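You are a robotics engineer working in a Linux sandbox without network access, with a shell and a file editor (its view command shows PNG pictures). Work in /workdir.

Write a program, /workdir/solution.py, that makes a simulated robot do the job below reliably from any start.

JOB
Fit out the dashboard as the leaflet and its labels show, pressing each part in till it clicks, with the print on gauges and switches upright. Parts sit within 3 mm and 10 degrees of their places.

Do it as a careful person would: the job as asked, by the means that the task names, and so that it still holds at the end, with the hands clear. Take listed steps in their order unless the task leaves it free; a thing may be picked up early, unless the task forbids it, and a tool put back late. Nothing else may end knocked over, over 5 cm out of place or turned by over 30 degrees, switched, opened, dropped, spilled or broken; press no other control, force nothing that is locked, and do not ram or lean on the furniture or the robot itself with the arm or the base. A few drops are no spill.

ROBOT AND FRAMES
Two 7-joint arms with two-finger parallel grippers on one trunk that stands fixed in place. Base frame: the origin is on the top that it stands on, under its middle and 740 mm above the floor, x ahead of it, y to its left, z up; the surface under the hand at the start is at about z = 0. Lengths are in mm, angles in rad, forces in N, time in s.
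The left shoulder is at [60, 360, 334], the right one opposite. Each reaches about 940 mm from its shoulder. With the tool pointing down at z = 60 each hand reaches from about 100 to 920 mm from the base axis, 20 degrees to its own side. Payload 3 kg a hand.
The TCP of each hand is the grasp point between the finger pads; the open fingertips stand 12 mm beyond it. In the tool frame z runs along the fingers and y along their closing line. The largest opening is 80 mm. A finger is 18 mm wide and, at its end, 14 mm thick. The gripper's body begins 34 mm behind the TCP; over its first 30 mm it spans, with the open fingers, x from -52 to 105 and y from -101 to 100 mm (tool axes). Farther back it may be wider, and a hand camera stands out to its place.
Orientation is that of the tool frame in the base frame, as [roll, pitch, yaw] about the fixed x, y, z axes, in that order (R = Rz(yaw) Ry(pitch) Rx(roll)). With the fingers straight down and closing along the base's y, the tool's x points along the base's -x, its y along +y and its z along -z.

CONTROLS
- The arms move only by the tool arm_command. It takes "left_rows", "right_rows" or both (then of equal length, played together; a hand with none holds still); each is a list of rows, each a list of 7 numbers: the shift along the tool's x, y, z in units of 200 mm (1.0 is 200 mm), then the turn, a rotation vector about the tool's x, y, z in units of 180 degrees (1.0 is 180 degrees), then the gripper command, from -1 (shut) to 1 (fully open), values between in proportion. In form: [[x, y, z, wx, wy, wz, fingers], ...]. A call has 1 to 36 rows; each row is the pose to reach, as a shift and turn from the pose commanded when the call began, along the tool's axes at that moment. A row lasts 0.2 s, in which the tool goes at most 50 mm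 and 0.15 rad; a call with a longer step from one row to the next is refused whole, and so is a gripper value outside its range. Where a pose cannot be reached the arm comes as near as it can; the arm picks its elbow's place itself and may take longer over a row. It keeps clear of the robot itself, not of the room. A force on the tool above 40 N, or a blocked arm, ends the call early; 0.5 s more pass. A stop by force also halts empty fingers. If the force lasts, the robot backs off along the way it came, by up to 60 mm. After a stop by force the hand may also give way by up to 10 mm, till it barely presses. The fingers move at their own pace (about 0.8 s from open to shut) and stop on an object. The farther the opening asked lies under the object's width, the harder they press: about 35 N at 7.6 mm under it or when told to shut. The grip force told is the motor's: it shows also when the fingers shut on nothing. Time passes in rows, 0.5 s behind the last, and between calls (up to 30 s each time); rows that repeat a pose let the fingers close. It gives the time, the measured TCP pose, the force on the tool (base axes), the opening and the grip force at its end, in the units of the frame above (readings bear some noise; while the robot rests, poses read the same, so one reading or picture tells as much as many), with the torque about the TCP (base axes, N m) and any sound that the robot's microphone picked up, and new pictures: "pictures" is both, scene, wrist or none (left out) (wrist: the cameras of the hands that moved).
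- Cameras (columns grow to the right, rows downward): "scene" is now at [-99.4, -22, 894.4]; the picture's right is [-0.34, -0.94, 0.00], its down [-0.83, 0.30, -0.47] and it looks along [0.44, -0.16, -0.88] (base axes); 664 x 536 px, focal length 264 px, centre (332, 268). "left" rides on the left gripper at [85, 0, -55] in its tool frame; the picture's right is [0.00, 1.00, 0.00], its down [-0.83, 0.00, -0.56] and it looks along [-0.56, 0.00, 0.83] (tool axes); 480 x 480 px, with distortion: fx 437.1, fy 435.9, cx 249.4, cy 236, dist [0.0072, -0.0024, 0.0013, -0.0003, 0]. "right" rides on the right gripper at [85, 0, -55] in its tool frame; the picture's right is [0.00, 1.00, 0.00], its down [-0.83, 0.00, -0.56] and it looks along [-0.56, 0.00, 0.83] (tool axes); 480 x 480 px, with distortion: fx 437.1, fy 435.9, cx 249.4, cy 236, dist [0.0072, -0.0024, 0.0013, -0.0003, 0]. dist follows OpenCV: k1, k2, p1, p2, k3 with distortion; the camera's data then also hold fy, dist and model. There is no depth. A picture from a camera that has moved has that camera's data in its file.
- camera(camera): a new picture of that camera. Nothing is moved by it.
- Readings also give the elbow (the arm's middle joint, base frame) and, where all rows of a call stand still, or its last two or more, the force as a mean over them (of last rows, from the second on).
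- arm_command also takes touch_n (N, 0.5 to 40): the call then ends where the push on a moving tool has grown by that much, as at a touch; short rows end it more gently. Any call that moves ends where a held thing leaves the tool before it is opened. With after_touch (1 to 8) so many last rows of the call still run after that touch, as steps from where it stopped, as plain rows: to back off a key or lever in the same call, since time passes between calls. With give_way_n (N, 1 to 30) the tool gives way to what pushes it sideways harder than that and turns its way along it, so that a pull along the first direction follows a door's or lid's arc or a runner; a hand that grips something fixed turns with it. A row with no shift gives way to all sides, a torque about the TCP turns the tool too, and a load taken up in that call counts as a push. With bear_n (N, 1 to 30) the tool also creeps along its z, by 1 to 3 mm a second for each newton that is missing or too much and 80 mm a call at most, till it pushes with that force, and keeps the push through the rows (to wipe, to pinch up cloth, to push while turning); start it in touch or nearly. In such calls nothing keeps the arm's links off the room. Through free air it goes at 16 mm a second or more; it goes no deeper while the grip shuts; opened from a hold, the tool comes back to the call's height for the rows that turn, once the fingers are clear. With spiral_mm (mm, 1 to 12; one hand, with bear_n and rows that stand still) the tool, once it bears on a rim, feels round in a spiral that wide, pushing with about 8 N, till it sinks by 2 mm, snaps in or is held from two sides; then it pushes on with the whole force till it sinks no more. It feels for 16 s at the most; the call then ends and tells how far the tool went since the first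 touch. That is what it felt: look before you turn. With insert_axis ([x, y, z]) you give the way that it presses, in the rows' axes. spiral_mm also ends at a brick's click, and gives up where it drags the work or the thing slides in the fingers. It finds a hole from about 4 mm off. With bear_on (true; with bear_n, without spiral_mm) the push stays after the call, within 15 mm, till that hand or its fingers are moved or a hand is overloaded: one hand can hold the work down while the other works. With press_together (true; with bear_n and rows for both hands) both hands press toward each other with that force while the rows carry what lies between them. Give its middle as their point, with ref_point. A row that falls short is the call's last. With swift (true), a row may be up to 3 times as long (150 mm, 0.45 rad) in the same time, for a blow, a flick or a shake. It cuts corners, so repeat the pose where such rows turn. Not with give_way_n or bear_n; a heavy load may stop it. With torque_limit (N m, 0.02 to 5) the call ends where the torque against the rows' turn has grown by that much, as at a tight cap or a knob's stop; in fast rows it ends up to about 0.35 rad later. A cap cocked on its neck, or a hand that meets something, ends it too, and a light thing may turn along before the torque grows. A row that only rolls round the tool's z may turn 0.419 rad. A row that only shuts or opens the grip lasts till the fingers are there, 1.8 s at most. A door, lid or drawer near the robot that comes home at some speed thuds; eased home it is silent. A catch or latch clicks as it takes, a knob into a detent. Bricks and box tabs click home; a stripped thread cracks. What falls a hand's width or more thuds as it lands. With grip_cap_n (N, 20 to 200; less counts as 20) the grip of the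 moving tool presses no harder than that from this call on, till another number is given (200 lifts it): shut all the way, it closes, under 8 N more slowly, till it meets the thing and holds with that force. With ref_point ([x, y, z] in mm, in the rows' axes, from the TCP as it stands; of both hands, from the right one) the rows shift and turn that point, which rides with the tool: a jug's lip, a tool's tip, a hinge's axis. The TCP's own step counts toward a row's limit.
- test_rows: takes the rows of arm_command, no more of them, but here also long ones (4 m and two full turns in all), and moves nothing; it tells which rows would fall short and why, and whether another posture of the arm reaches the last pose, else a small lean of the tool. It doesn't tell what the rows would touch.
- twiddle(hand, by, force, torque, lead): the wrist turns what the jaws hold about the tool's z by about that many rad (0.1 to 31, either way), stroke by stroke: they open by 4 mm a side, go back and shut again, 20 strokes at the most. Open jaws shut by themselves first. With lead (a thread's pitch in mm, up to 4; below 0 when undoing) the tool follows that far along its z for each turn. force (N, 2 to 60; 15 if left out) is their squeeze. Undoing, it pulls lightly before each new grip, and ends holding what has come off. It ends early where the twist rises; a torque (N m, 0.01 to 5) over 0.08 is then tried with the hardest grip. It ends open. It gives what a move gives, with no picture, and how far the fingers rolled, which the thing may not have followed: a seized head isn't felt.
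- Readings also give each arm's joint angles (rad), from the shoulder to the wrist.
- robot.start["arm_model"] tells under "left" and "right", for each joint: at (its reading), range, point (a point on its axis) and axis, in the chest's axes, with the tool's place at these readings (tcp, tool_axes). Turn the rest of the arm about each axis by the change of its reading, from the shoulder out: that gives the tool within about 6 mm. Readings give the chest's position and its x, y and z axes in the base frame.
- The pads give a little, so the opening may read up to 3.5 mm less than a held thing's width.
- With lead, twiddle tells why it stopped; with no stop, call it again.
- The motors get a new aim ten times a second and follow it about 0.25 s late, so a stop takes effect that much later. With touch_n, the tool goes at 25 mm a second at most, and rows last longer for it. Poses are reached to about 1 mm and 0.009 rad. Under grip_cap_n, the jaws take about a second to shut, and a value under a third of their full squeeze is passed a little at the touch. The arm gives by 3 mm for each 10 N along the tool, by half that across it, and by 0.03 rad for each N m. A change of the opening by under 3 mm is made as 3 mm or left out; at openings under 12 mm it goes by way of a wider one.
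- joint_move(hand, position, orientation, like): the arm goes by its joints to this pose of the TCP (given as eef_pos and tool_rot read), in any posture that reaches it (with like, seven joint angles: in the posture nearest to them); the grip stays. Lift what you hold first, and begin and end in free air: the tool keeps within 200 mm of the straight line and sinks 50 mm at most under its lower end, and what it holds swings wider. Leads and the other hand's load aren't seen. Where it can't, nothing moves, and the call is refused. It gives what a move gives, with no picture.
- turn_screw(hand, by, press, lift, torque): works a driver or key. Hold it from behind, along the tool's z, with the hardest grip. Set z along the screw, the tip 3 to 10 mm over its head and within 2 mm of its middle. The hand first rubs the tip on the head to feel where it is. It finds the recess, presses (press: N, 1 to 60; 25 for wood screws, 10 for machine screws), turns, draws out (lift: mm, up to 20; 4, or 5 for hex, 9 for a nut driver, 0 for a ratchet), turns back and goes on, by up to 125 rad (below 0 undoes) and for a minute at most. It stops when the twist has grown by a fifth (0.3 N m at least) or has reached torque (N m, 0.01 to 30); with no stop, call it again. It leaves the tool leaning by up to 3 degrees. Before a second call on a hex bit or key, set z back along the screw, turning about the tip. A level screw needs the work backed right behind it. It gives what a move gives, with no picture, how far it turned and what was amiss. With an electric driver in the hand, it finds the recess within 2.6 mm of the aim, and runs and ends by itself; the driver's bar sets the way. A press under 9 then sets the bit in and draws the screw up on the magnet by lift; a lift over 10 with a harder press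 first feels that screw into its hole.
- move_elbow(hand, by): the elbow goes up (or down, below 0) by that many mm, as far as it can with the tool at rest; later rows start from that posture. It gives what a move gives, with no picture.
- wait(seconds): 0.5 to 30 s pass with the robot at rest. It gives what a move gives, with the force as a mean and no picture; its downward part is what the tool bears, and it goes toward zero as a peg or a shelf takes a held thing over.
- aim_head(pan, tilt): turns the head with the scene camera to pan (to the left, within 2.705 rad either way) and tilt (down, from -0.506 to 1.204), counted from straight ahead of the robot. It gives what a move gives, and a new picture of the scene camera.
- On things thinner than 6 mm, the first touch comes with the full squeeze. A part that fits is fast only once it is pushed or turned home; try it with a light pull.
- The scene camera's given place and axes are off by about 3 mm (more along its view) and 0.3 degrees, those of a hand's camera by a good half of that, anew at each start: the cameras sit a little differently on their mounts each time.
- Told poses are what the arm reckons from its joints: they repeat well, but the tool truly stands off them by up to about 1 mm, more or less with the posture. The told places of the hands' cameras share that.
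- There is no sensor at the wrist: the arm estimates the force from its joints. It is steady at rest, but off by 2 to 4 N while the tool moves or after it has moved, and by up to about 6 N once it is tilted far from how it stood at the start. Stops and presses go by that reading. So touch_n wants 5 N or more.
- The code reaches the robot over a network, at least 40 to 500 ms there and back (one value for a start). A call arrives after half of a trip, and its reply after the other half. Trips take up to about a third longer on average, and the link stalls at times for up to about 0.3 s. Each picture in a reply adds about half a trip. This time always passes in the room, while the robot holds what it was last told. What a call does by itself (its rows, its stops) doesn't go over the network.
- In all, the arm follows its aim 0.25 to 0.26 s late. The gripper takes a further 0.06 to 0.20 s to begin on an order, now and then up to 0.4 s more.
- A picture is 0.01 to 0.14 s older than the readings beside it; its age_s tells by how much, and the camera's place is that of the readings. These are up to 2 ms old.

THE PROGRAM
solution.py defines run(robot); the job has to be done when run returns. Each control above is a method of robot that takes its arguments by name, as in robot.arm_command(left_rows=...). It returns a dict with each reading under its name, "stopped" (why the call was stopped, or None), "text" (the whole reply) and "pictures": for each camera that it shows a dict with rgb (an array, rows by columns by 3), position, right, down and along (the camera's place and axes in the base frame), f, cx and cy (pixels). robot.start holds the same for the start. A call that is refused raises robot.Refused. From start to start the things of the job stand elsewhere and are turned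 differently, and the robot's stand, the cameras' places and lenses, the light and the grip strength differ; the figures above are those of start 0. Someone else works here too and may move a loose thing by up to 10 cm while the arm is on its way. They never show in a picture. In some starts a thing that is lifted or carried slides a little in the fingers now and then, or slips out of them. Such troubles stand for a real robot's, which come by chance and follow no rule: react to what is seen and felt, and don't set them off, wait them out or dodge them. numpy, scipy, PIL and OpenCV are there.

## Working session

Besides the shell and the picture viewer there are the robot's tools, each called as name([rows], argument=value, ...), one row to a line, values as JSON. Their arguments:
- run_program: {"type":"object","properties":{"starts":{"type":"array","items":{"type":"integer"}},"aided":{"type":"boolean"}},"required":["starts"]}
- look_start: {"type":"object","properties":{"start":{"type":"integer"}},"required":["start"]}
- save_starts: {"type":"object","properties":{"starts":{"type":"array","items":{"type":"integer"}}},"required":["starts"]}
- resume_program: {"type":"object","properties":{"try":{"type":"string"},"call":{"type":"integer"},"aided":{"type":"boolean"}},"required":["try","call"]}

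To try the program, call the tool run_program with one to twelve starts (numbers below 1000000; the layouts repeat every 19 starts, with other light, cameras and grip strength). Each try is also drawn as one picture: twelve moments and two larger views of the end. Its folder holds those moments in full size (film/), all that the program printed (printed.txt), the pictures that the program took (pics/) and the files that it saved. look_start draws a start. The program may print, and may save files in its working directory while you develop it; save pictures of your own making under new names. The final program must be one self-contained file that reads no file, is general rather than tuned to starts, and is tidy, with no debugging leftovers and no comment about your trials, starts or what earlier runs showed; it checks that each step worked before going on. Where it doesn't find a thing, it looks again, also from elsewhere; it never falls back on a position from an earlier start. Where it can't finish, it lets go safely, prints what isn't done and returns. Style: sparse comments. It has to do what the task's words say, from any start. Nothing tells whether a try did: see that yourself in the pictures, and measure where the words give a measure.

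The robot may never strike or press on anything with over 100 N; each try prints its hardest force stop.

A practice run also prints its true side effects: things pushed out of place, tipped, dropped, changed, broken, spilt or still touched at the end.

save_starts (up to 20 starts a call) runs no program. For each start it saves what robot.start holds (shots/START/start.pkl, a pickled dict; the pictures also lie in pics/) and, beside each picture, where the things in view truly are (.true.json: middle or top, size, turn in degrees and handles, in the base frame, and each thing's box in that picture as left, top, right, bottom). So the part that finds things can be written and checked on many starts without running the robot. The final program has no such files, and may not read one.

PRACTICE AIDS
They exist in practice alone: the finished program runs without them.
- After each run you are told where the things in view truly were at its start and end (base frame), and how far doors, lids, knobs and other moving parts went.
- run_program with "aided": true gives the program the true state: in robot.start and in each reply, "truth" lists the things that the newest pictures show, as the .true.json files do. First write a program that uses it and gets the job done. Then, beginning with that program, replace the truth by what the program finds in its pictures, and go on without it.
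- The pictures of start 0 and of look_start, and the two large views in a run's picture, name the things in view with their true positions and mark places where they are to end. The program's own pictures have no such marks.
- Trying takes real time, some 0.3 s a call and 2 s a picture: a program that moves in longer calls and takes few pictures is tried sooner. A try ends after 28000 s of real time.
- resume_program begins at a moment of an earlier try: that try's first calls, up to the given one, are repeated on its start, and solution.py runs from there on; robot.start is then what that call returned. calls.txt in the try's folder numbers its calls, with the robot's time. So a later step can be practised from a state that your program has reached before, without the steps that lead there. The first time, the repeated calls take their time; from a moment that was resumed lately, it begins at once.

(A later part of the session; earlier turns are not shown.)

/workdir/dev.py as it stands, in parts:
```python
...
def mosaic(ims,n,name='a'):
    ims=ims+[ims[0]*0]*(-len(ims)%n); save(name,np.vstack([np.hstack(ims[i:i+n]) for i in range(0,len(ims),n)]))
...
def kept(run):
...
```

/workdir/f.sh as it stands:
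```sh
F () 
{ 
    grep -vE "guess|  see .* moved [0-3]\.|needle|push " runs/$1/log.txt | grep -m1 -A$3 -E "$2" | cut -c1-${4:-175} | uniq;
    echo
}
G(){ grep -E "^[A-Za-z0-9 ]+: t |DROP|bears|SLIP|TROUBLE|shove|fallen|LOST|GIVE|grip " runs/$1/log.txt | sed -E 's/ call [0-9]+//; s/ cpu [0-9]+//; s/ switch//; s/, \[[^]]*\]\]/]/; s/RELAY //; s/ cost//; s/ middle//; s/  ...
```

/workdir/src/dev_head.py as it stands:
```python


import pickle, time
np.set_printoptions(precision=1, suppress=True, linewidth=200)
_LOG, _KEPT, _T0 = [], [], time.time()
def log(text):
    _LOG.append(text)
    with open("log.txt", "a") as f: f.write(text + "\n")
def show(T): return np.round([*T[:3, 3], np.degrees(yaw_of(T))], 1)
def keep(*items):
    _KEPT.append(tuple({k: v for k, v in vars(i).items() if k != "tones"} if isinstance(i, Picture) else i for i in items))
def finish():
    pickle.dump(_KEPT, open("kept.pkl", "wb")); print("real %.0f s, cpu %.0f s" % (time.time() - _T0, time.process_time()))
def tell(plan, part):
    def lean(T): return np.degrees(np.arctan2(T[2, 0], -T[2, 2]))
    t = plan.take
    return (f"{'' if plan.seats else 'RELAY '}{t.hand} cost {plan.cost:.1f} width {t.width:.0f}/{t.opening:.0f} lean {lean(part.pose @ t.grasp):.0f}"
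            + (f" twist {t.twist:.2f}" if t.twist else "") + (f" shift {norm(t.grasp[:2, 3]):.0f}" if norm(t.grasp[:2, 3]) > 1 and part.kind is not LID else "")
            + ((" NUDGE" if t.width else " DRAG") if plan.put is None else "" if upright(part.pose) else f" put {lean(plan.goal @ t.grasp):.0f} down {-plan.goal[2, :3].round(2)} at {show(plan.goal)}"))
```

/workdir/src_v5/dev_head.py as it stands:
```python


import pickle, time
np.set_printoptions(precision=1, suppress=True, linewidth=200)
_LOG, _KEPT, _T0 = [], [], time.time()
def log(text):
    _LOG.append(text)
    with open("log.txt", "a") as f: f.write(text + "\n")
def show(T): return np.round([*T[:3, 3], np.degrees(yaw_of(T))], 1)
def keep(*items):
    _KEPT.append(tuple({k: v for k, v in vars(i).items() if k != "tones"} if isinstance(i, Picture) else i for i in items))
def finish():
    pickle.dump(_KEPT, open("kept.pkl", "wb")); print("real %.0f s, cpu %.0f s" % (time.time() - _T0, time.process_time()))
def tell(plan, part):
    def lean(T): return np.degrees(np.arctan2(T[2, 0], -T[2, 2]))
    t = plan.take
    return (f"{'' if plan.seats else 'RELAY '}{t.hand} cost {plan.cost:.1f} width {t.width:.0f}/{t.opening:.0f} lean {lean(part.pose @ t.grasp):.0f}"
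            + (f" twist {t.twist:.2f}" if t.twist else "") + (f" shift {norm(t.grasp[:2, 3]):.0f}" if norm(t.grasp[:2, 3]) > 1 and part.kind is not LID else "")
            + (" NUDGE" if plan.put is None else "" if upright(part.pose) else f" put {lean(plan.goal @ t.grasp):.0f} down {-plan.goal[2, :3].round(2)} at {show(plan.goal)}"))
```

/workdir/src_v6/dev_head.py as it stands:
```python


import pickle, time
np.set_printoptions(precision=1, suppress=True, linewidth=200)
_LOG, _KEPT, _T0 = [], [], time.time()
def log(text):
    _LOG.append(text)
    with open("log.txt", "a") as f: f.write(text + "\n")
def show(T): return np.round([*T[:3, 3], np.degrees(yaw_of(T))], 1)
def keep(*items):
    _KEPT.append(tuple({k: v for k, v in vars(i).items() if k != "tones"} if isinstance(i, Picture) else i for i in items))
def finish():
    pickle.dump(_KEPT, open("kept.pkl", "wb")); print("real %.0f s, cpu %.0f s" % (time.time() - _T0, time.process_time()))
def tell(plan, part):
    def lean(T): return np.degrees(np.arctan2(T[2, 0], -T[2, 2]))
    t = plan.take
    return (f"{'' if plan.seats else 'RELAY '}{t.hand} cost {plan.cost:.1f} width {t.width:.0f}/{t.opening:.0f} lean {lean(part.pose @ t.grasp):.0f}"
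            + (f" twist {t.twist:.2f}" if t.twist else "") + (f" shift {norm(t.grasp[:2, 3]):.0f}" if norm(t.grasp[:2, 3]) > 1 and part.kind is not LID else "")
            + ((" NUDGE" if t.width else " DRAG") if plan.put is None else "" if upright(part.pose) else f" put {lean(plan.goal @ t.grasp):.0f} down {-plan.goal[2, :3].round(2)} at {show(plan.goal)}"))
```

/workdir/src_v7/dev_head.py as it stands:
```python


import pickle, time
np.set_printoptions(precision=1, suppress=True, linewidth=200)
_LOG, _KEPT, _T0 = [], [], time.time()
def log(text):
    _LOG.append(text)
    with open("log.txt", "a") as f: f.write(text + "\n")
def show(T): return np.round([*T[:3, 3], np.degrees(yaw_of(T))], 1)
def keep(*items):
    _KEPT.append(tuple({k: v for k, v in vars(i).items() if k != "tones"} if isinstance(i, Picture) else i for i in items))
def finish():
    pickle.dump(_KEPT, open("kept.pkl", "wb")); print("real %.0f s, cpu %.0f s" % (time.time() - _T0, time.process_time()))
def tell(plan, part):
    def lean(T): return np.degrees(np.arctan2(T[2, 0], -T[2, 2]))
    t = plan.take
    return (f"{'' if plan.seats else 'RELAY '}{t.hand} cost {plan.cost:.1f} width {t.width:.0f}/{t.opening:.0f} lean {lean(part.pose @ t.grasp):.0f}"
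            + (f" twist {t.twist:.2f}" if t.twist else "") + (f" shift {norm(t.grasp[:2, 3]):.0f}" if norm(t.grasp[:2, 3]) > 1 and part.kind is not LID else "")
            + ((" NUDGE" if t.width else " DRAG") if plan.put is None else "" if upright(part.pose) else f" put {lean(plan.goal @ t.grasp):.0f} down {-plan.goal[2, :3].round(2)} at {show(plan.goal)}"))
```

run_program(starts=[57,58,59,60,61,62,63,64,65,69], aided=true)

```text
start 57: the program ran to its end; ended at 910 s after 494 calls; force stops 0; side effects: none; picture: runs/053_start57/film.png
truly, at the start (base frame, mm): fuel gauge middle [213.0, 57.0, 20.0], turned -62.0 degrees; volt gauge middle [365.0, -52.0, 20.0], turned -32.0 degrees; trim gauge middle [263.0, -12.0, 20.0], turned -48.0 degrees; rocker switch middle [310.0, -130.0, 18.0], turned -73.0 degrees; blade fuse middle [506.0, -614.0, 19.0], turned -12.0 degrees; rocker switch middle [245.0, -168.0, 18.0], turned -16.0 degrees; blade fuse middle [612.0, -636.0, 19.0], turned -12.0 degrees; rocker switch middle [236.0, -99.0, 18.0], turned -39.0 degrees; blade fuse middle [436.0, -600.0, 19.0], turned -12.0 degrees; rocker switch middle [155.0, -176.0, 18.0], turned -22.0 degrees; blade fuse middle [577.0, -629.0, 19.0], turned -12.0 degrees; rocker switch middle [166.0, -28.0, 18.0], turned -20.0 degrees; blade fuse middle [471.0, -607.0, 19.0], turned -12.0 degrees; rocker switch middle [71.0, -131.0, 18.0], turned -20.0 degrees; blade fuse middle [541.0, -621.0, 19.0], turned -12.0 degrees; fuse cover middle [638.0, -516.0, 13.0], turned -40.0 degrees
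truly, at the end (base frame, mm): fuel gauge middle [425.0, -183.0, 36.0], turned -45.0 degrees; volt gauge middle [477.0, -235.0, 36.0], turned -45.0 degrees; trim gauge middle [528.0, -286.0, 36.0], turned -44.0 degrees; rocker switch middle [359.0, -221.0, 42.0], turned -45.0 degrees; blade fuse middle [309.0, -270.0, 58.0], turned -45.0 degrees; rocker switch middle [386.0, -249.0, 42.0], turned -45.0 degrees; rocker switch middle [414.0, -276.0, 42.0], turned -45.0 degrees; blade fuse middle [364.0, -326.0, 58.0], turned -45.0 degrees; rocker switch middle [441.0, -304.0, 42.0], turned -45.0 degrees; blade fuse middle [392.0, -354.0, 59.0], turned -45.0 degrees; rocker switch middle [469.0, -332.0, 42.0], turned -45.0 degrees; blade fuse middle [419.0, -381.0, 58.0], turned -45.0 degrees; rocker switch middle [496.0, -359.0, 42.0], turned -46.0 degrees; blade fuse middle [447.0, -409.0, 58.0], turned -46.0 degrees; fuse cover middle [378.0, -340.0, 59.0], turned -45.0 degrees; power outlet middle [578.0, -334.0, 33.0], turned -47.0 degrees
The VOLTS gauge slipped out of the hand.
The PUMP switch slipped out of the hand.
The fuse cover slipped out of the hand.
real 1357 s, cpu 164 s
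Not done: nothing

start 58: the program ran to its end; ended at 1625 s after 719 calls; force stops 4, the hardest at 40 N; side effects: none; picture: runs/053_start58/film.png
truly, at the start (base frame, mm): fuel gauge middle [359.0, 51.0, 20.0], turned -35.0 degrees; volt gauge middle [444.0, -34.0, 20.0], turned -56.0 degrees; trim gauge middle [250.0, 33.0, 20.0], turned -52.0 degrees; rocker switch middle [274.0, -117.0, 18.0], turned -43.0 degrees; blade fuse middle [538.0, -588.0, 19.0], turned -21.0 degrees; rocker switch middle [226.0, -229.0, 18.0], turned -80.0 degrees; blade fuse middle [639.0, -626.0, 19.0], turned -21.0 degrees; rocker switch middle [309.0, -52.0, 18.0], turned -59.0 degrees; blade fuse middle [470.0, -563.0, 19.0], turned -21.0 degrees; rocker switch middle [208.0, -150.0, 18.0], turned -68.0 degrees; blade fuse middle [605.0, -613.0, 19.0], turned -21.0 degrees; rocker switch middle [135.0, -39.0, 18.0], turned -40.0 degrees; blade fuse middle [504.0, -575.0, 19.0], turned -21.0 degrees; rocker switch middle [73.0, -165.0, 18.0], turned -54.0 degrees; blade fuse middle [571.0, -601.0, 19.0], turned -21.0 degrees; fuse cover middle [711.0, -556.0, 13.0], turned -61.0 degrees
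truly, at the end (base frame, mm): fuel gauge middle [425.0, -183.0, 36.0], turned -43.0 degrees; volt gauge middle [477.0, -235.0, 36.0], turned -45.0 degrees; trim gauge middle [528.0, -286.0, 36.0], turned -44.0 degrees; rocker switch middle [359.0, -221.0, 42.0], turned -45.0 degrees; blade fuse middle [310.0, -271.0, 58.0], turned -45.0 degrees; rocker switch middle [386.0, -249.0, 42.0], turned -46.0 degrees; blade fuse middle [337.0, -298.0, 58.0], turned -45.0 degrees; rocker switch middle [414.0, -276.0, 42.0], turned -45.0 degrees; blade fuse middle [364.0, -326.0, 58.0], turned -45.0 degrees; rocker switch middle [441.0, -304.0, 42.0], turned -44.0 degrees; blade fuse middle [392.0, -354.0, 58.0], turned -44.0 degrees; rocker switch middle [469.0, -332.0, 42.0], turned -45.0 degrees; rocker switch middle [496.0, -359.0, 42.0], turned -45.0 degrees; fuse cover middle [378.0, -340.0, 59.0], turned -45.0 degrees; power outlet middle [578.0, -334.0, 33.0], turned -20.0 degrees; outlet cap middle [578.0, -334.0, 57.0], turned -24.0 degrees
The NAV switch slipped out of the hand.
The ANCHOR switch slipped out of the hand.
The 15 A fuse slipped out of the hand.
Trying again: the fingers missed the 15 A fuse.
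The 15 A fuse slipped out of the hand.
real 2651 s, cpu 586 s
Not done: nothing

start 59: the program ran to its end; ended at 1871 s after 865 calls; force stops 1, the hardest at 40 N; side effects: none; picture: runs/053_start59/film.png
truly, at the start (base frame, mm): fuel gauge middle [127.0, -1.0, 20.0], turned -11.0 degrees; volt gauge middle [329.0, -74.0, 20.0], turned -46.0 degrees; trim gauge middle [290.0, 54.0, 20.0], turned -53.0 degrees; rocker switch middle [303.0, -148.0, 18.0], turned -33.0 degrees; blade fuse middle [592.0, -630.0, 19.0], turned -38.0 degrees; rocker switch middle [205.0, -353.0, 18.0], turned -6.0 degrees; blade fuse middle [677.0, -697.0, 19.0], turned -38.0 degrees; rocker switch middle [222.0, -80.0, 18.0], turned -42.0 degrees; blade fuse middle [536.0, -586.0, 19.0], turned -38.0 degrees; rocker switch middle [156.0, -239.0, 18.0], turned -52.0 degrees; blade fuse middle [649.0, -675.0, 19.0], turned -38.0 degrees; rocker switch middle [230.0, 11.0, 18.0], turned -53.0 degrees; blade fuse middle [564.0, -608.0, 19.0], turned -38.0 degrees; rocker switch middle [165.0, -160.0, 18.0], turned -41.0 degrees; blade fuse middle [621.0, -653.0, 19.0], turned -38.0 degrees; fuse cover middle [704.0, -549.0, 13.0], turned -48.0 degrees
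truly, at the end (base frame, mm): fuel gauge middle [425.0, -183.0, 36.0], turned -45.0 degrees; volt gauge middle [477.0, -231.0, 58.0], turned -41.0 degrees; trim gauge middle [528.0, -286.0, 36.0], turned -45.0 degrees; rocker switch middle [359.0, -221.0, 42.0], turned -45.0 degrees; blade fuse middle [310.0, -271.0, 58.0], turned 135.0 degrees; rocker switch middle [386.0, -249.0, 42.0], turned -45.0 degrees; blade fuse middle [337.0, -299.0, 57.0], turned -45.0 degrees; rocker switch middle [414.0, -276.0, 42.0], turned -45.0 degrees; blade fuse middle [365.0, -326.0, 58.0], turned -45.0 degrees; rocker switch middle [441.0, -304.0, 42.0], turned -45.0 degrees; blade fuse middle [392.0, -354.0, 58.0], turned -45.0 degrees; rocker switch middle [469.0, -332.0, 42.0], turned -45.0 degrees; blade fuse middle [420.0, -381.0, 58.0], turned -45.0 degrees; rocker switch middle [496.0, -359.0, 42.0], turned -45.0 degrees; blade fuse middle [447.0, -409.0, 58.0], turned -45.0 degrees; fuse cover middle [378.0, -340.0, 59.0], turned -45.0 degrees
The VOLTS gauge slipped out of the hand.
Trying again: the VOLTS gauge is out of reach.
Trying again: the VOLTS gauge is out of reach.
Trying again: the VOLTS gauge is out of reach.
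Trying again: the fingers missed the VOLTS gauge.
Trying again: the VOLTS gauge is out of reach.
The NAV switch slipped out of the hand.
The 5 A fuse slipped out of the hand.
real 2822 s, cpu 626 s
Not done: VOLTS gauge

start 60: the program crashed; ended at 2440 s after 873 calls; force stops 2, the hardest at 40 N; side effects: none; picture: runs/053_start60/film.png
truly, at the start (base frame, mm): fuel gauge middle [357.0, 50.0, 20.0], turned -66.0 degrees; volt gauge middle [331.0, -83.0, 20.0], turned -48.0 degrees; trim gauge middle [260.0, -4.0, 20.0], turned -41.0 degrees; rocker switch middle [280.0, -135.0, 18.0], turned -31.0 degrees; blade fuse middle [464.0, -557.0, 19.0], turned -59.0 degrees; rocker switch middle [203.0, -348.0, 18.0], turned -10.0 degrees; blade fuse middle [520.0, -649.0, 19.0], turned -59.0 degrees; rocker switch middle [216.0, -81.0, 18.0], turned -50.0 degrees; blade fuse middle [427.0, -495.0, 19.0], turned -59.0 degrees; rocker switch middle [152.0, -225.0, 18.0], turned -39.0 degrees; blade fuse middle [501.0, -619.0, 19.0], turned -59.0 degrees; rocker switch middle [200.0, -163.0, 18.0], turned -52.0 degrees; blade fuse middle [445.0, -526.0, 19.0], turned -59.0 degrees; rocker switch middle [130.0, -57.0, 18.0], turned -30.0 degrees; blade fuse middle [483.0, -588.0, 19.0], turned -59.0 degrees; fuse cover middle [663.0, -544.0, 13.0], turned -34.0 degrees
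truly, at the end (base frame, mm): fuel gauge middle [425.0, -183.0, 36.0], turned -45.0 degrees; volt gauge middle [477.0, -235.0, 36.0], turned -45.0 degrees; trim gauge middle [528.0, -286.0, 36.0], turned -45.0 degrees; rocker switch middle [359.0, -221.0, 42.0], turned -45.0 degrees; blade fuse middle [430.0, 86.0, 2.0], turned 66.0 degrees; rocker switch middle [386.0, -249.0, 42.0], turned -45.0 degrees; rocker switch middle [414.0, -276.0, 42.0], turned -45.0 degrees; rocker switch middle [441.0, -304.0, 42.0], turned -45.0 degrees; rocker switch middle [469.0, -332.0, 42.0], turned -45.0 degrees; rocker switch middle [496.0, -359.0, 42.0], turned -45.0 degrees; fuse cover middle [663.0, -544.0, 13.0], turned -34.0 degrees; power outlet middle [639.0, -382.0, 22.0], turned -35.0 degrees; outlet cap middle [756.0, -454.0, 9.0], turned -60.0 degrees; bedding compound tin middle [233.0, 431.0, 60.0], turned -33.0 degrees; panel leaflet middle [670.0, -132.0, 133.0], turned -38.0 degrees
The VOLTS gauge slipped out of the hand.
The ANCHOR switch slipped out of the hand.
The 5 A fuse slipped out of the hand.
Trying again: the 5 A fuse does not go in.
Trying again: the 5 A fuse does not go in.
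Trying again: the 5 A fuse does not go in.
Trying again: the 5 A fuse does not go in.
Trying again: the 5 A fuse does not go in.
Trying again: the 5 A fuse does not go in.
Trying again: the 5 A fuse does not go in.
Trying again: the left arm does not reach the 5 A fuse.
Trying again: the 5 A fuse did not click.
Trying again: the 5 A fuse did not click.
Trying again: the 5 A fuse did not click.
Trying again: the fingers missed the 5 A fuse.
real 4638 s, cpu 1550 s
cpu

start 61: the program ran to its end; ended at 2526 s after 1330 calls; force stops 15, the hardest at 43 N; side effects: none; picture: runs/053_start61/film.png
truly, at the start (base frame, mm): fuel gauge middle [345.0, 71.0, 20.0], turned -41.0 degrees; volt gauge middle [431.0, -57.0, 20.0], turned -13.0 degrees; trim gauge middle [250.0, 13.0, 20.0], turned -49.0 degrees; rocker switch middle [338.0, -88.0, 18.0], turned -55.0 degrees; blade fuse middle [535.0, -604.0, 19.0], turned -68.0 degrees; rocker switch middle [213.0, -355.0, 18.0], turned -84.0 degrees; rocker switch middle [314.0, -27.0, 18.0], turned -46.0 degrees; blade fuse middle [507.0, -538.0, 19.0], turned -68.0 degrees; rocker switch middle [203.0, -196.0, 18.0], turned -26.0 degrees; blade fuse middle [562.0, -671.0, 19.0], turned -68.0 degrees; rocker switch middle [232.0, -71.0, 18.0], turned -39.0 degrees; blade fuse middle [521.0, -571.0, 19.0], turned -68.0 degrees; rocker switch middle [135.0, -48.0, 18.0], turned -39.0 degrees; blade fuse middle [549.0, -638.0, 19.0], turned -68.0 degrees; fuse cover middle [690.0, -581.0, 13.0], turned -42.0 degrees; power outlet middle [652.0, -425.0, 22.0], turned -25.0 degrees
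truly, at the end (base frame, mm): fuel gauge middle [425.0, -183.0, 36.0], turned -45.0 degrees; volt gauge middle [477.0, -235.0, 36.0], turned -46.0 degrees; trim gauge middle [528.0, -286.0, 36.0], turned -46.0 degrees; rocker switch middle [359.0, -221.0, 42.0], turned -45.0 degrees; blade fuse middle [309.0, -271.0, 59.0], turned -44.0 degrees; rocker switch middle [386.0, -249.0, 42.0], turned -45.0 degrees; blade fuse middle [337.0, -299.0, 58.0], turned -45.0 degrees; rocker switch middle [414.0, -276.0, 42.0], turned -45.0 degrees; blade fuse middle [364.0, -326.0, 58.0], turned -45.0 degrees; rocker switch middle [441.0, -304.0, 42.0], turned -45.0 degrees; blade fuse middle [392.0, -354.0, 58.0], turned -45.0 degrees; rocker switch middle [469.0, -332.0, 42.0], turned -45.0 degrees; blade fuse middle [420.0, -381.0, 58.0], turned -46.0 degrees; rocker switch middle [496.0, -359.0, 42.0], turned -45.0 degrees; blade fuse middle [455.0, -408.0, 65.0], turned 134.0 degrees; fuse cover middle [378.0, -340.0, 62.0], turned -45.0 degrees
The ANCHOR switch slipped out of the hand.
The 30 A fuse slipped out of the hand.
Trying again: the 30 A fuse did not click.
Trying again: the 30 A fuse did not click.
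Trying again: the 30 A fuse did not click.
Trying again: the 30 A fuse did not click.
Trying again: the 30 A fuse did not click.
Trying again: the 30 A fuse did not click.
Trying again: the 30 A fuse did not click.
Trying again: the 30 A fuse did not click.
Trying again: the 30 A fuse did not click.
Trying again: the 30 A fuse does not go in.
Trying again: the 30 A fuse did not click.
Trying again: the 30 A fuse did not click.
Trying again: the 30 A fuse did not click.
Trying again: the 30 A fuse did not click.
Trying again: the fuse cover did not click.
Trying again: the fuse cover did not click.
Trying again: the fuse cover did not click.
Trying again: the fuse cover did not click.
Trying again: the fuse cover did not click.
Trying again: the fuse cover did not click.
Trying again: the fuse cover did not click.
Trying again: the fuse cover did not click.
Trying again: the fuse cover did not click.
Trying again: the fuse cover did not click.
Trying again: the fuse cover did not click.
Trying again: the fuse cover did not click.
Trying again: the fuse cover did not click.
Trying again: the fuse cover did not click.
The stop button slipped out of the hand.
real 3417 s, cpu 441 s
Not done: 30 A fuse, fuse cover

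start 62: the program ran to its end; ended at 908 s after 488 calls; force stops 2, the hardest at 40 N; side effects: none; picture: runs/053_start62/film.png
truly, at the start (base frame, mm): fuel gauge middle [158.0, 50.0, 20.0], turned -55.0 degrees; volt gauge middle [393.0, -52.0, 20.0], turned -21.0 degrees; trim gauge middle [322.0, 64.0, 20.0], turned -48.0 degrees; rocker switch middle [327.0, -152.0, 18.0], turned -54.0 degrees; blade fuse middle [625.0, -556.0, 19.0], turned -44.0 degrees; rocker switch middle [251.0, -183.0, 18.0], turned -45.0 degrees; blade fuse middle [703.0, -631.0, 19.0], turned -44.0 degrees; rocker switch middle [286.0, -61.0, 18.0], turned -72.0 degrees; rocker switch middle [166.0, -165.0, 18.0], turned -41.0 degrees; blade fuse middle [677.0, -606.0, 19.0], turned -44.0 degrees; rocker switch middle [177.0, -33.0, 18.0], turned -26.0 degrees; rocker switch middle [205.0, -104.0, 18.0], turned -58.0 degrees; blade fuse middle [651.0, -581.0, 19.0], turned -44.0 degrees; fuse cover middle [684.0, -514.0, 13.0], turned -48.0 degrees; power outlet middle [689.0, -397.0, 22.0], turned -62.0 degrees; outlet cap middle [774.0, -478.0, 9.0], turned -41.0 degrees
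truly, at the end (base frame, mm): fuel gauge middle [425.0, -183.0, 36.0], turned -45.0 degrees; volt gauge middle [477.0, -235.0, 36.0], turned -45.0 degrees; trim gauge middle [528.0, -286.0, 36.0], turned -46.0 degrees; rocker switch middle [359.0, -221.0, 42.0], turned -45.0 degrees; blade fuse middle [309.0, -270.0, 58.0], turned -45.0 degrees; rocker switch middle [386.0, -249.0, 42.0], turned -45.0 degrees; blade fuse middle [337.0, -299.0, 58.0], turned -45.0 degrees; rocker switch middle [414.0, -276.0, 42.0], turned -46.0 degrees; rocker switch middle [441.0, -304.0, 42.0], turned -45.0 degrees; blade fuse middle [392.0, -354.0, 58.0], turned -45.0 degrees; rocker switch middle [469.0, -332.0, 42.0], turned -44.0 degrees; rocker switch middle [496.0, -359.0, 42.0], turned -45.0 degrees; blade fuse middle [447.0, -409.0, 58.0], turned -45.0 degrees; fuse cover middle [378.0, -340.0, 59.0], turned -45.0 degrees; power outlet middle [578.0, -334.0, 33.0], turned -63.0 degrees; outlet cap middle [578.0, -334.0, 57.0], turned -41.0 degrees
The NAV switch slipped out of the hand.
The HORN switch slipped out of the hand.
The DECK switch slipped out of the hand.
real 1402 s, cpu 178 s
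Not done: nothing

start 63: the program ran to its end; ended at 2181 s after 881 calls; force stops 2, the hardest at 40 N; side effects: none; picture: runs/053_start63/film.png
truly, at the start (base frame, mm): fuel gauge middle [129.0, 16.0, 20.0], turned -76.0 degrees; volt gauge middle [360.0, -76.0, 20.0], turned -53.0 degrees; trim gauge middle [288.0, -20.0, 20.0], turned -43.0 degrees; rocker switch middle [307.0, -148.0, 18.0], turned -21.0 degrees; blade fuse middle [575.0, -548.0, 19.0], turned -25.0 degrees; rocker switch middle [190.0, -255.0, 18.0], turned -26.0 degrees; blade fuse middle [673.0, -595.0, 19.0], turned -25.0 degrees; rocker switch middle [243.0, -197.0, 18.0], turned -59.0 degrees; blade fuse middle [510.0, -518.0, 19.0], turned -25.0 degrees; rocker switch middle [109.0, -225.0, 18.0], turned -27.0 degrees; blade fuse middle [640.0, -579.0, 19.0], turned -25.0 degrees; rocker switch middle [182.0, -144.0, 18.0], turned -66.0 degrees; blade fuse middle [542.0, -533.0, 19.0], turned -25.0 degrees; rocker switch middle [115.0, -109.0, 18.0], turned -58.0 degrees; blade fuse middle [607.0, -564.0, 19.0], turned -25.0 degrees; fuse cover middle [700.0, -520.0, 13.0], turned -48.0 degrees
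truly, at the end (base frame, mm): fuel gauge middle [425.0, -183.0, 36.0], turned -45.0 degrees; volt gauge middle [477.0, -235.0, 36.0], turned -50.0 degrees; trim gauge middle [528.0, -286.0, 36.0], turned -44.0 degrees; rocker switch middle [359.0, -221.0, 42.0], turned -45.0 degrees; rocker switch middle [386.0, -249.0, 42.0], turned -45.0 degrees; rocker switch middle [414.0, -276.0, 42.0], turned -45.0 degrees; rocker switch middle [441.0, -304.0, 42.0], turned -45.0 degrees; rocker switch middle [469.0, -332.0, 42.0], turned -45.0 degrees; rocker switch middle [496.0, -359.0, 42.0], turned -45.0 degrees; fuse cover middle [378.0, -340.0, 59.0], turned -45.0 degrees; power outlet middle [578.0, -334.0, 33.0], turned -59.0 degrees; outlet cap middle [578.0, -334.0, 57.0], turned -45.0 degrees; stop button middle [529.0, -392.0, 42.0], turned -27.0 degrees; panel leaflet middle [627.0, -110.0, 133.0], turned -50.0 degrees; fuse stand middle [591.0, -556.0, 8.0], turned -25.0 degrees
The HORN switch slipped out of the hand.
The DECK switch slipped out of the hand.
The 20 A fuse slipped out of the hand.
Trying again: the 20 A fuse did not click.
Trying again: the 20 A fuse did not click.
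Trying again: the 20 A fuse does not go in.
Trying again: the 20 A fuse does not go in.
Trying again: the 20 A fuse does not go in.
Trying again: the 20 A fuse did not click.
real 4115 s, cpu 1178 s
Not done: nothing

start 64: the program ran to its end; ended at 1538 s after 740 calls; force stops 1, the hardest at 40 N; side effects: none; picture: runs/053_start64/film.png
truly, at the start (base frame, mm): fuel gauge middle [133.0, 31.0, 20.0], turned -26.0 degrees; volt gauge middle [331.0, -68.0, 20.0], turned -49.0 degrees; trim gauge middle [287.0, 12.0, 20.0], turned -25.0 degrees; rocker switch middle [273.0, -140.0, 18.0], turned -45.0 degrees; blade fuse middle [542.0, -575.0, 19.0], turned -24.0 degrees; rocker switch middle [175.0, -263.0, 18.0], turned -56.0 degrees; blade fuse middle [641.0, -618.0, 19.0], turned -24.0 degrees; rocker switch middle [223.0, -87.0, 18.0], turned -40.0 degrees; blade fuse middle [476.0, -546.0, 19.0], turned -24.0 degrees; rocker switch middle [235.0, -200.0, 18.0], turned -21.0 degrees; blade fuse middle [608.0, -604.0, 19.0], turned -24.0 degrees; rocker switch middle [209.0, -32.0, 18.0], turned -55.0 degrees; blade fuse middle [509.0, -561.0, 19.0], turned -24.0 degrees; rocker switch middle [150.0, -137.0, 18.0], turned -64.0 degrees; blade fuse middle [575.0, -589.0, 19.0], turned -24.0 degrees; fuse cover middle [696.0, -567.0, 13.0], turned -47.0 degrees
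truly, at the end (base frame, mm): fuel gauge middle [425.0, -183.0, 36.0], turned -45.0 degrees; volt gauge middle [477.0, -235.0, 36.0], turned -45.0 degrees; trim gauge middle [528.0, -286.0, 36.0], turned -45.0 degrees; rocker switch middle [359.0, -221.0, 42.0], turned -45.0 degrees; rocker switch middle [386.0, -249.0, 42.0], turned -45.0 degrees; blade fuse middle [336.0, -298.0, 58.0], turned -45.0 degrees; rocker switch middle [414.0, -276.0, 42.0], turned -45.0 degrees; blade fuse middle [364.0, -326.0, 58.0], turned -44.0 degrees; rocker switch middle [441.0, -304.0, 42.0], turned -45.0 degrees; rocker switch middle [469.0, -332.0, 42.0], turned -45.0 degrees; rocker switch middle [496.0, -359.0, 42.0], turned -45.0 degrees; fuse cover middle [400.0, -327.0, 59.0], turned -45.0 degrees; power outlet middle [578.0, -334.0, 33.0], turned -31.0 degrees; outlet cap middle [578.0, -334.0, 57.0], turned -23.0 degrees; stop button middle [529.0, -392.0, 42.0], turned -29.0 degrees; fuse stand middle [558.0, -582.0, 8.0], turned -24.0 degrees
Trying again: the fingers missed the FUEL gauge.
The VOLTS gauge slipped out of the hand.
The 10 A fuse slipped out of the hand.
The fuse cover slipped out of the hand.
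real 2475 s, cpu 554 s
Not done: fuse cover

start 65: the program ran to its end; ended at 1169 s after 576 calls; force stops 4, the hardest at 40 N; side effects: none; picture: runs/053_start65/film.png
truly, at the start (base frame, mm): fuel gauge middle [378.0, 54.0, 20.0], turned -16.0 degrees; volt gauge middle [466.0, -78.0, 20.0], turned -63.0 degrees; trim gauge middle [334.0, -66.0, 20.0], turned -54.0 degrees; rocker switch middle [280.0, -142.0, 18.0], turned -47.0 degrees; blade fuse middle [583.0, -620.0, 19.0], turned -29.0 degrees; rocker switch middle [242.0, -214.0, 18.0], turned -60.0 degrees; blade fuse middle [678.0, -672.0, 19.0], turned -29.0 degrees; rocker switch middle [291.0, -22.0, 18.0], turned -44.0 degrees; blade fuse middle [520.0, -585.0, 19.0], turned -29.0 degrees; rocker switch middle [116.0, -227.0, 18.0], turned -34.0 degrees; blade fuse middle [646.0, -654.0, 19.0], turned -29.0 degrees; rocker switch middle [235.0, 53.0, 18.0], turned -74.0 degrees; blade fuse middle [552.0, -603.0, 19.0], turned -29.0 degrees; rocker switch middle [149.0, -12.0, 18.0], turned -10.0 degrees; blade fuse middle [615.0, -637.0, 19.0], turned -29.0 degrees; fuse cover middle [674.0, -533.0, 13.0], turned -37.0 degrees
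truly, at the end (base frame, mm): fuel gauge middle [425.0, -183.0, 36.0], turned -46.0 degrees; volt gauge middle [477.0, -235.0, 36.0], turned -45.0 degrees; trim gauge middle [528.0, -286.0, 36.0], turned -45.0 degrees; rocker switch middle [359.0, -221.0, 42.0], turned -45.0 degrees; rocker switch middle [386.0, -249.0, 42.0], turned -45.0 degrees; rocker switch middle [414.0, -276.0, 42.0], turned -45.0 degrees; rocker switch middle [441.0, -304.0, 42.0], turned -45.0 degrees; rocker switch middle [469.0, -332.0, 42.0], turned -45.0 degrees; rocker switch middle [496.0, -359.0, 42.0], turned -45.0 degrees; fuse cover middle [378.0, -340.0, 59.0], turned -45.0 degrees; power outlet middle [578.0, -334.0, 33.0], turned -80.0 degrees; outlet cap middle [578.0, -334.0, 57.0], turned -54.0 degrees; stop button middle [529.0, -392.0, 42.0], turned -64.0 degrees; panel leaflet middle [699.0, -99.0, 133.0], turned -45.0 degrees; fuse stand middle [599.0, -628.0, 8.0], turned -29.0 degrees
The TRIM gauge slipped out of the hand.
The HORN switch slipped out of the hand.
The 20 A fuse slipped out of the hand.
real 1855 s, cpu 296 s
Not done: nothing

start 69: the program crashed; ended at 1353 s after 475 calls; force stops 0; side effects: none; picture: runs/053_start69/film.png
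truly, at the start (base frame, mm): fuel gauge middle [818.0, 421.0, 20.0], turned -124.0 degrees; volt gauge middle [612.0, 226.0, 20.0], turned -115.0 degrees; trim gauge middle [638.0, 346.0, 20.0], turned -165.0 degrees; rocker switch middle [564.0, 391.0, 18.0], turned -142.0 degrees; rocker switch middle [374.0, 474.0, 18.0], turned -130.0 degrees; rocker switch middle [495.0, 462.0, 18.0], turned -139.0 degrees; rocker switch middle [428.0, 548.0, 18.0], turned -126.0 degrees; rocker switch middle [575.0, 518.0, 18.0], turned -150.0 degrees; rocker switch middle [683.0, 534.0, 18.0], turned -134.0 degrees; fuse cover middle [192.0, 28.0, 13.0], turned -133.0 degrees; power outlet middle [327.0, 19.0, 22.0], turned -168.0 degrees; outlet cap middle [254.0, -44.0, 9.0], turned -117.0 degrees; stop button middle [268.0, -120.0, 22.0], turned -167.0 degrees; panel leaflet middle [557.0, -62.0, 133.0], turned -138.0 degrees
truly, at the end (base frame, mm): fuel gauge middle [524.0, 282.0, 36.0], turned -135.0 degrees; volt gauge middle [472.0, 231.0, 36.0], turned -135.0 degrees; trim gauge middle [421.0, 179.0, 36.0], turned -134.0 degrees; rocker switch middle [486.0, 349.0, 42.0], turned -135.0 degrees; blade fuse middle [436.0, 398.0, 58.0], turned -135.0 degrees; rocker switch middle [458.0, 321.0, 42.0], turned -135.0 degrees; blade fuse middle [408.0, 370.0, 58.0], turned -133.0 degrees; rocker switch middle [431.0, 293.0, 42.0], turned -135.0 degrees; rocker switch middle [403.0, 266.0, 42.0], turned -135.0 degrees; rocker switch middle [375.0, 238.0, 42.0], turned -135.0 degrees; rocker switch middle [348.0, 211.0, 42.0], turned -135.0 degrees; blade fuse middle [193.0, 103.0, 2.0], turned -125.0 degrees; fuse cover middle [192.0, 28.0, 13.0], turned -133.0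 degrees; power outlet middle [327.0, 19.0, 22.0], turned -168.0 degrees; outlet cap middle [254.0, -44.0, 9.0], turned -117.0 degrees; fuse stand middle [126.0, 151.0, 8.0], turned -114.0 degrees
The 3 A fuse slipped out of the hand.
The 30 A fuse slipped out of the hand.
Trying again: the 30 A fuse is out of reach.
Trying again: the 30 A fuse is out of reach.
Trying again: the 30 A fuse is out of reach.
real 3484 s, cpu 1518 s
cpu
```

```bash
cd /workdir; . ./f.sh; echo 64; grep -A400 "DROP fuse cover" runs/053_start64/log.txt | grep -E "cover|DROP|TROUBLE" | cut -c1-150 | head -14; echo 59; grep -A900 "DROP VOLTS" runs/053_start59/log.txt | grep -vE "guess|  see [^V]|drift|unlike" | cut -c1-135 | uniq | head -36
```

```text
64
DROP fuse cover 1
SLIP fuse cover at [ 398.6 -335.9  101.7  -45. ] call 489
  fallen fuse cover False middle [ 399. -336.  102.] true [[400.0, -327.0, 59.0]] cpu 4
  fallen fuse cover False middle [ 399. -336.  102.] true [[400.0, -327.0, 59.0]] cpu 4
  fallen fuse cover False middle [ 399. -336.  102.] true [[400.0, -327.0, 59.0]] cpu 2
  fallen fuse cover False middle [ 399. -336.  102.] true [[400.0, -327.0, 59.0]] cpu 4
  fallen fuse cover False middle [ 399. -336.  102.] true [[400.0, -327.0, 59.0]] cpu 2
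  fallen fuse cover False middle [ 399. -336.  102.] true [[400.0, -327.0, 59.0]] cpu 2
  fallen fuse cover False middle [ 399. -336.  102.] true [[400.0, -327.0, 59.0]] cpu 2
  fallen fuse cover False middle [ 399. -336.  102.] true [[400.0, -327.0, 59.0]] cpu 1
  fallen fuse cover False middle [ 399. -336.  102.] true [[400.0, -327.0, 59.0]] cpu 2
  fallen fuse cover False middle [ 399. -336.  102.] true [[400.0, -327.0, 59.0]] cpu 1
  fallen fuse cover False middle [ 399. -336.  102.] true [[400.0, -327.0, 59.0]] cpu 3
  fallen fuse cover False middle [ 399. -336.  102.] true [[400.0, -327.0, 59.0]] cpu 4
59
DROP VOLTS gauge 2
SLIP VOLTS gauge at [ 476.7 -240.7   71.5  -45.2] call 43
  fallen VOLTS gauge False middle [ 477. -241.   72.] true [[477.0, -232.0, 57.0], [425.0, -183.0, 36.0]] cpu 4
  fallen VOLTS gauge False middle [ 477. -241.   72.] true [[477.0, -232.0, 57.0], [425.0, -183.0, 36.0]] cpu 5
VOLTS gauge: t 92 call 50 right cost 3.8 width 58/74 lean -0
  fallen VOLTS gauge False middle [ 477. -241.   72.] true [[477.0, -232.0, 57.0], [425.0, -183.0, 36.0]] cpu 0
  LOST VOLTS gauge at [ 367.  -815.9    0.   -45. ]
  fallen VOLTS gauge False middle [ 367. -816.    0.] true [[477.0, -232.0, 57.0], [425.0, -183.0, 36.0]] cpu 2
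  fallen VOLTS gauge False middle [ 367. -816.    0.] true [[477.0, -232.0, 57.0], [425.0, -183.0, 36.0]] cpu 1
  LOST VOLTS gauge at [502.   47.6   0.  -45. ]
  fallen VOLTS gauge False middle [502.  48.   0.] true [[290.0, 54.0, 20.0], [425.0, -183.0, 36.0]] cpu 2
  fallen VOLTS gauge False middle [502.  48.   0.] true [[290.0, 54.0, 20.0], [425.0, -183.0, 36.0]] cpu 3
  see VOLTS gauge merit 1.18 at [402.5  16.1  21.2 -17.4] down [ 0.9 -0.1 -0.3] 
  fallen VOLTS gauge True middle [418.   6.  28.] true [[290.0, 54.0, 20.0], [425.0, -183.0, 36.0]] cpu 3
TROUBLE the VOLTS gauge is out of reach (call 69)
  see VOLTS gauge merit 1.11 at [406.7  13.4  25.4   4.9] down [ 1.  -0.1 -0.1] 
  fallen VOLTS gauge True middle [423.   2.  28.] true [[290.0, 54.0, 20.0], [425.0, -183.0, 36.0]] cpu 4
TROUBLE the VOLTS gauge is out of reach (call 72)
  fallen VOLTS gauge False middle [407.  13.  25.] true [[290.0, 54.0, 20.0], [425.0, -183.0, 36.0]] cpu 3
  fallen VOLTS gauge False middle [407.  13.  25.] true [[290.0, 54.0, 20.0], [425.0, -183.0, 36.0]] cpu 6
  LOST ANCHOR switch at [ 775.4 -398.4    0.    75.1]
  fallen VOLTS gauge False middle [407.  13.  25.] true [[290.0, 54.0, 20.0], [425.0, -183.0, 36.0]] cpu 5
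  fallen VOLTS gauge False middle [407.  13.  25.] true [[290.0, 54.0, 20.0], [425.0, -183.0, 36.0]] cpu 2
  view: no room for the right arm
  fallen VOLTS gauge False middle [407.  13.  25.] true [[290.0, 54.0, 20.0], [425.0, -183.0, 36.0]] cpu 2
    refused right [1.7, -0.74, 0.63, 2.39, 0.29, 1.53, -0.81] [1.38, -1.38, 0.01, 2.83, 1.13, 1.77, -0.92]
  fallen VOLTS gauge False middle [407.  13.  25.] true [[290.0, 54.0, 20.0], [425.0, -183.0, 36.0]] cpu 5
  fallen VOLTS gauge False middle [407.  13.  25.] true [[290.0, 54.0, 20.0], [425.0, -183.0, 36.0]] cpu 4
  fallen VOLTS gauge False middle [407.  13.  25.] true [[290.0, 54.0, 20.0], [425.0, -183.0, 36.0]] cpu 5
VOLTS gauge: t 284 call 116 right cost 4.0 width 58/74 lean -0
  fallen VOLTS gauge False middle [407.  13.  25.] true [[425.0, -183.0, 36.0], [477.0, -232.0, 57.0]] cpu 1
  LOST VOLTS gauge at [263.9 248.8   0.  -45. ]
  fallen VOLTS gauge False middle [264. 249.   0.] true [[425.0, -183.0, 36.0], [477.0, -232.0, 57.0]] cpu 2
  fallen VOLTS gauge False middle [264. 249.   0.] true [[290.0, 54.0, 20.0], [425.0, -183.0, 36.0]] cpu 2
  view: no free way for the left arm
TROUBLE the VOLTS gauge is out of reach (call 126)
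```

```bash
cd /workdir; cat > t41.py <<'E'
from dev import *
ims=[]
for run,name,n in (('053_start64','fuse cover',3),('053_start59','VOLTS gauge',3)):
    K=[k for k in kept(run) if k[0]=='none' and k[1]==name][:n]
    ims+=[k[2].rgb for k in K]
mosaic(ims,3,'a')
E
python t41.py; sed -n 40,60p dev.py
```

```text
        for i,x in enumerate(k):
            if isinstance(x,dict) and 'rgb' in x:
                p=Picture.__new__(Picture); p.__dict__.update(x)
                b=x.get('bench'); b=(bench_colour(x['rgb']) or [np.array(COLOURS['bench'])])[0] if b is None else b
                p.tones=tone(cv2.GaussianBlur((x['rgb']/b*COLOURS['bench']).astype(np.float32),(0,0),0.6)); k[i]=p
        out.append(k)
    return out
PARTS={p.name:p for p in parts_in_order()}; PARTS['fuse stand']=Part('fuse stand',None,STAND)
```

View /workdir/v/a.png

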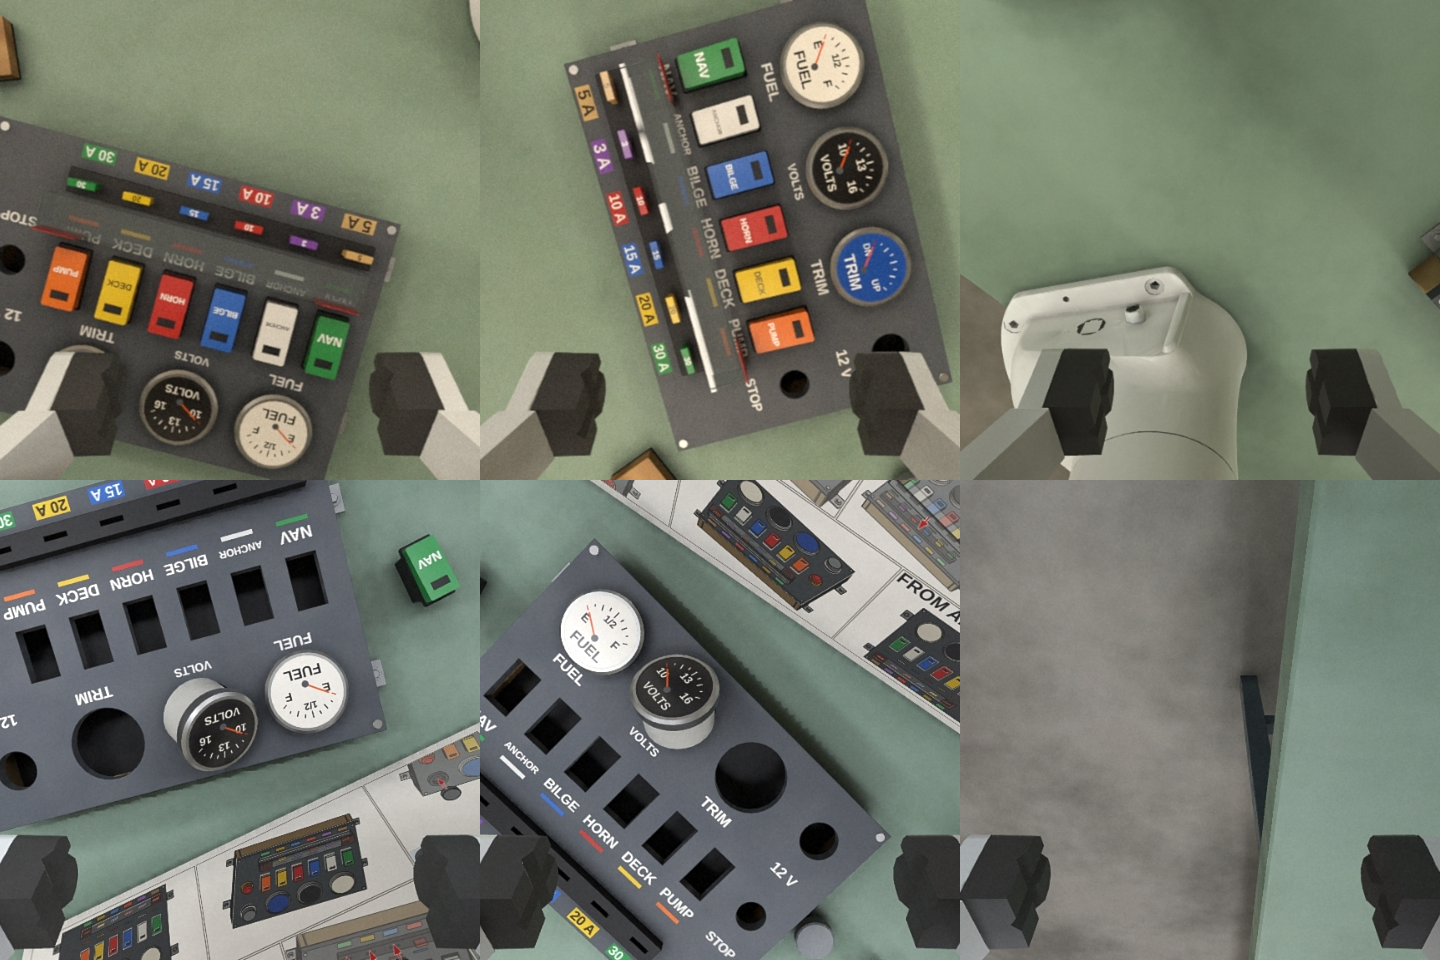

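```bash
cd /workdir; for a in "60:5 A" "61:30 A" "69:30 A"; do s=${a%%:*}; n=${a##*:}; echo == $s; grep -A900 "DROP $n" runs/053_start$s/log.txt | grep -vE "guess|  see [A-Za-z]|drift|unlike|fallen|refused|push " | sed -E 's/ call [0-9]+//; s/ fuse//; s/ +/ /g' | cut -c1-125 | uniq | head -24; done
```

```text
== 60
DROP 5 A 1
SLIP 5 A at [ 373.5 -245.4 103.4 -44.8]
 see 5 A merit 1.06 at [ 130.3 -140.6 8.5 -95. ] down [ 1. 0.1 -0.1] 
5 A: t 797 left cost 7.0 width 5/21 lean -0 shift 3 put 87 down [-0. -0. -1.] at [ 309.2 -270.9 54.4 -44.9]
 see 5 A merit 1.20 at [ 130.2 -142.8 9.4 -20.7] down [ 1. -0. -0.1] moved 2.2
 grip 4.0 of 5.0 off [ 0.2 0.2 -0.1] 
 hand 0.28 [-0.2 0.5 -0.3] [ 0.2 0. -0.1] slid 0.34 [ 0.2 0.2 -0.6] [ 0.3 -0.5 -0. ] width 4.0
 hole 0.81 [0.4 0.5 0.5] aim [-0.2 -0.1 3.6] in -2.0 of 6.3 clicks 0
 spiral -1.8 off [-3.9 -8.7] clicks 0
 hand 0.37 [ 0.1 0.2 -0.1] [-0. 0.1 0. ] slid 0.38 [-0. 0.2 -0. ] [-0. 0.7 0.1] width 4.0
 hole 0.81 [0.3 0.3 0.4] aim [0.4 0.3 3.5] in -2.1 of 6.3 clicks 0
 spiral -1.9 off [ 0.6 -0.5] clicks 0
 hand 0.38 [-0.1 0.2 -0.3] [0. 0.2 0. ] slid 0.37 [-0.6 0.2 -0. ] [0.2 1.7 0.2] width 4.0
 hole 0.82 [0.2 0.4 0.5] aim [-0.1 0. 2.7] in -1.8 of 6.3 clicks 0
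 spiral -1.7 off [ 1.1 -0.4] clicks 0
 hand 0.00 [0. 0. 0.] [ 0. -0. -0.] slid 0.00 [0. 0. 0.] [ 0. -0. -0.] width 4.0
TROUBLE the 5 A does not go in (call 379)
 see 5 A merit 1.20 at [ 142.8 -156.2 8.8 66.8] down [ 1. 0.1 -0. ] 
5 A: t 928 left cost 7.5 width 5/21 lean -0 shift 3 put 88 down [-0. -0. -1.] at [ 309.2 -270.9 54.4 -44.9]
 see 5 A merit 1.37 at [ 143.3 -154.2 8.2 140.8] down [ 1. -0. -0.1] moved 2.0
 grip 4.0 of 5.0 off [-0.4 -0.8 0.5] 
 hand 0.52 [-0. 0.6 -0.4] [ 0.1 -0. -0.1] slid 0.61 [-0.6 -0.1 -2.5] [0.2 0.2 0.4] width 4.0
 hole 0.78 [0.2 0.6 0.3] aim [ 0.6 -0.1 2.9] in -2.4 of 6.3 clicks 0
 spiral -2.1 off [1.5 0.1] clicks 0
== 61
DROP 30 A 0
SLIP 30 A at [ 553.3 -646.7 90.3 -68.1]
 see 30 A merit 1.25 at [ 536.3 -605.9 9.9 -68.9] 
30 A: t 688 right cost 2.2 width 5/21 lean -0
 grip 3.2 of 5.0 off [-0.2 0.7 0.1] 
 hand 0.00 [-0. 0. -0.] [ 0. -0. -0.] slid 0.00 [-0. 0. -0.] [ 0. -0. -0.] width 3.2
 hole 0.85 [-0. 0.5 0.2] aim [-0.8 0.2 3.6] in 5.8 of 6.3 clicks 0
 press 30 A: top [1.7 0.3 7. ] clicks False
TROUBLE the 30 A did not click (call 374)
 see 30 A merit 1.29 at [ 448.5 -410.7 48.7 -44.1] 
30 A: t 734 right cost 2.2 width 5/21 lean 0
 see 30 A merit 1.27 at [ 448.6 -411. 49.4 -44.6] moved 0.2
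 grip 3.2 of 5.0 off [-0.5 0.1 0.3] 
 hand 0.00 [-0. -0. 0.] [ 0. 0. -0.] slid 0.00 [-0. -0. 0.] [ 0. 0. -0.] width 3.2
 hole 0.85 [0. 0.7 0.3] aim [0.3 0.5 2.5] in 5.4 of 6.3 clicks 0
 press 30 A: top [2.3 1.1 6.8] clicks False
TROUBLE the 30 A did not click (call 401)
 see 30 A merit 1.24 at [ 448.7 -410.5 49.4 -52.4] 
30 A: t 779 right cost 2.0 width 5/21 lean 0
 see 30 A merit 1.16 at [ 446.6 -409.2 49. -45. ] moved 2.5
 grip 3.2 of 5.0 off [ 0.4 -0.2 -0.2] 
 hand 0.00 [0. 0. 0.] [ 0. 0. -0.] slid 0.00 [0. 0. 0.] [ 0. 0. -0.] width 3.2
 hole 0.85 [0.1 0.8 0.2] aim [-0.1 0.3 3.3] in 5.4 of 6.3 clicks 0
 press 30 A: top [0.7 0.2 7.1] clicks False
== 69
DROP 30 A 2
SLIP 30 A at [ 294.3 261.1 71.3 -134.9]
 see 30 A merit 1.22 at [ 194.1 230.5 1.2 -126.1] down [-0.1 1. -0.1] 
30 A: t 828 RELAY right cost -3.8 width 0/7 lean -0 shift 20 DRAG
 shove 0.0 off [-0.3 0.4 -2.1] by [ -0. -60.]
 bears [-0.5 1.1 -5.1] None
 shoved [-0.1 1.9 -4.9] None
 see 30 A merit 1.41 at [ 194.3 170.7 1.6 -129.3] down [-0.1 1. -0.1] 
30 A: t 883 RELAY right cost 2.4 width 0/16 lean -0 shift 20 DRAG
 shove 0.0 off [ 0.1 -0.3 -1.8] by [-23. -55.]
 bears [ 0.3 0.6 -5.2] None
 shoved [ 1.4 1.4 -5. ] None
 see 30 A merit 1.50 at [ 169.4 114.6 1.3 -124.3] down [-0. 1. -0.1] 
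30 A: t 937 RELAY right cost 0.5 width 0/16 lean -0 shift 19 DRAG
 shove 0.0 off [-0.4 -0.5 -1.4] by [42. 42.]
 bears [ 0.1 0.6 -3.7] None
 shoved [ 0.2 0.3 -3.8] None
 see 30 A merit 1.49 at [ 211.3 158.3 1.1 -123.9] down [ 0. 1. -0.1] 
30 A: t 988 RELAY right cost 6.6 width 0/16 lean -0 shift 19 DRAG
 shove 0.0 off [-0.8 0.6 -1.7] by [-42. -42.]
 bears [-0.7 1. -3.6] None
 shoved [ 0.4 2.7 -3.5] None
 see 30 A merit 1.51 at [ 169.4 115.6 0.8 -123.5] down [ 0.1 1. -0.1] 
30 A: t 1044 RELAY right cost 0.3 width 0/16 lean -0 shift 20 DRAG
```

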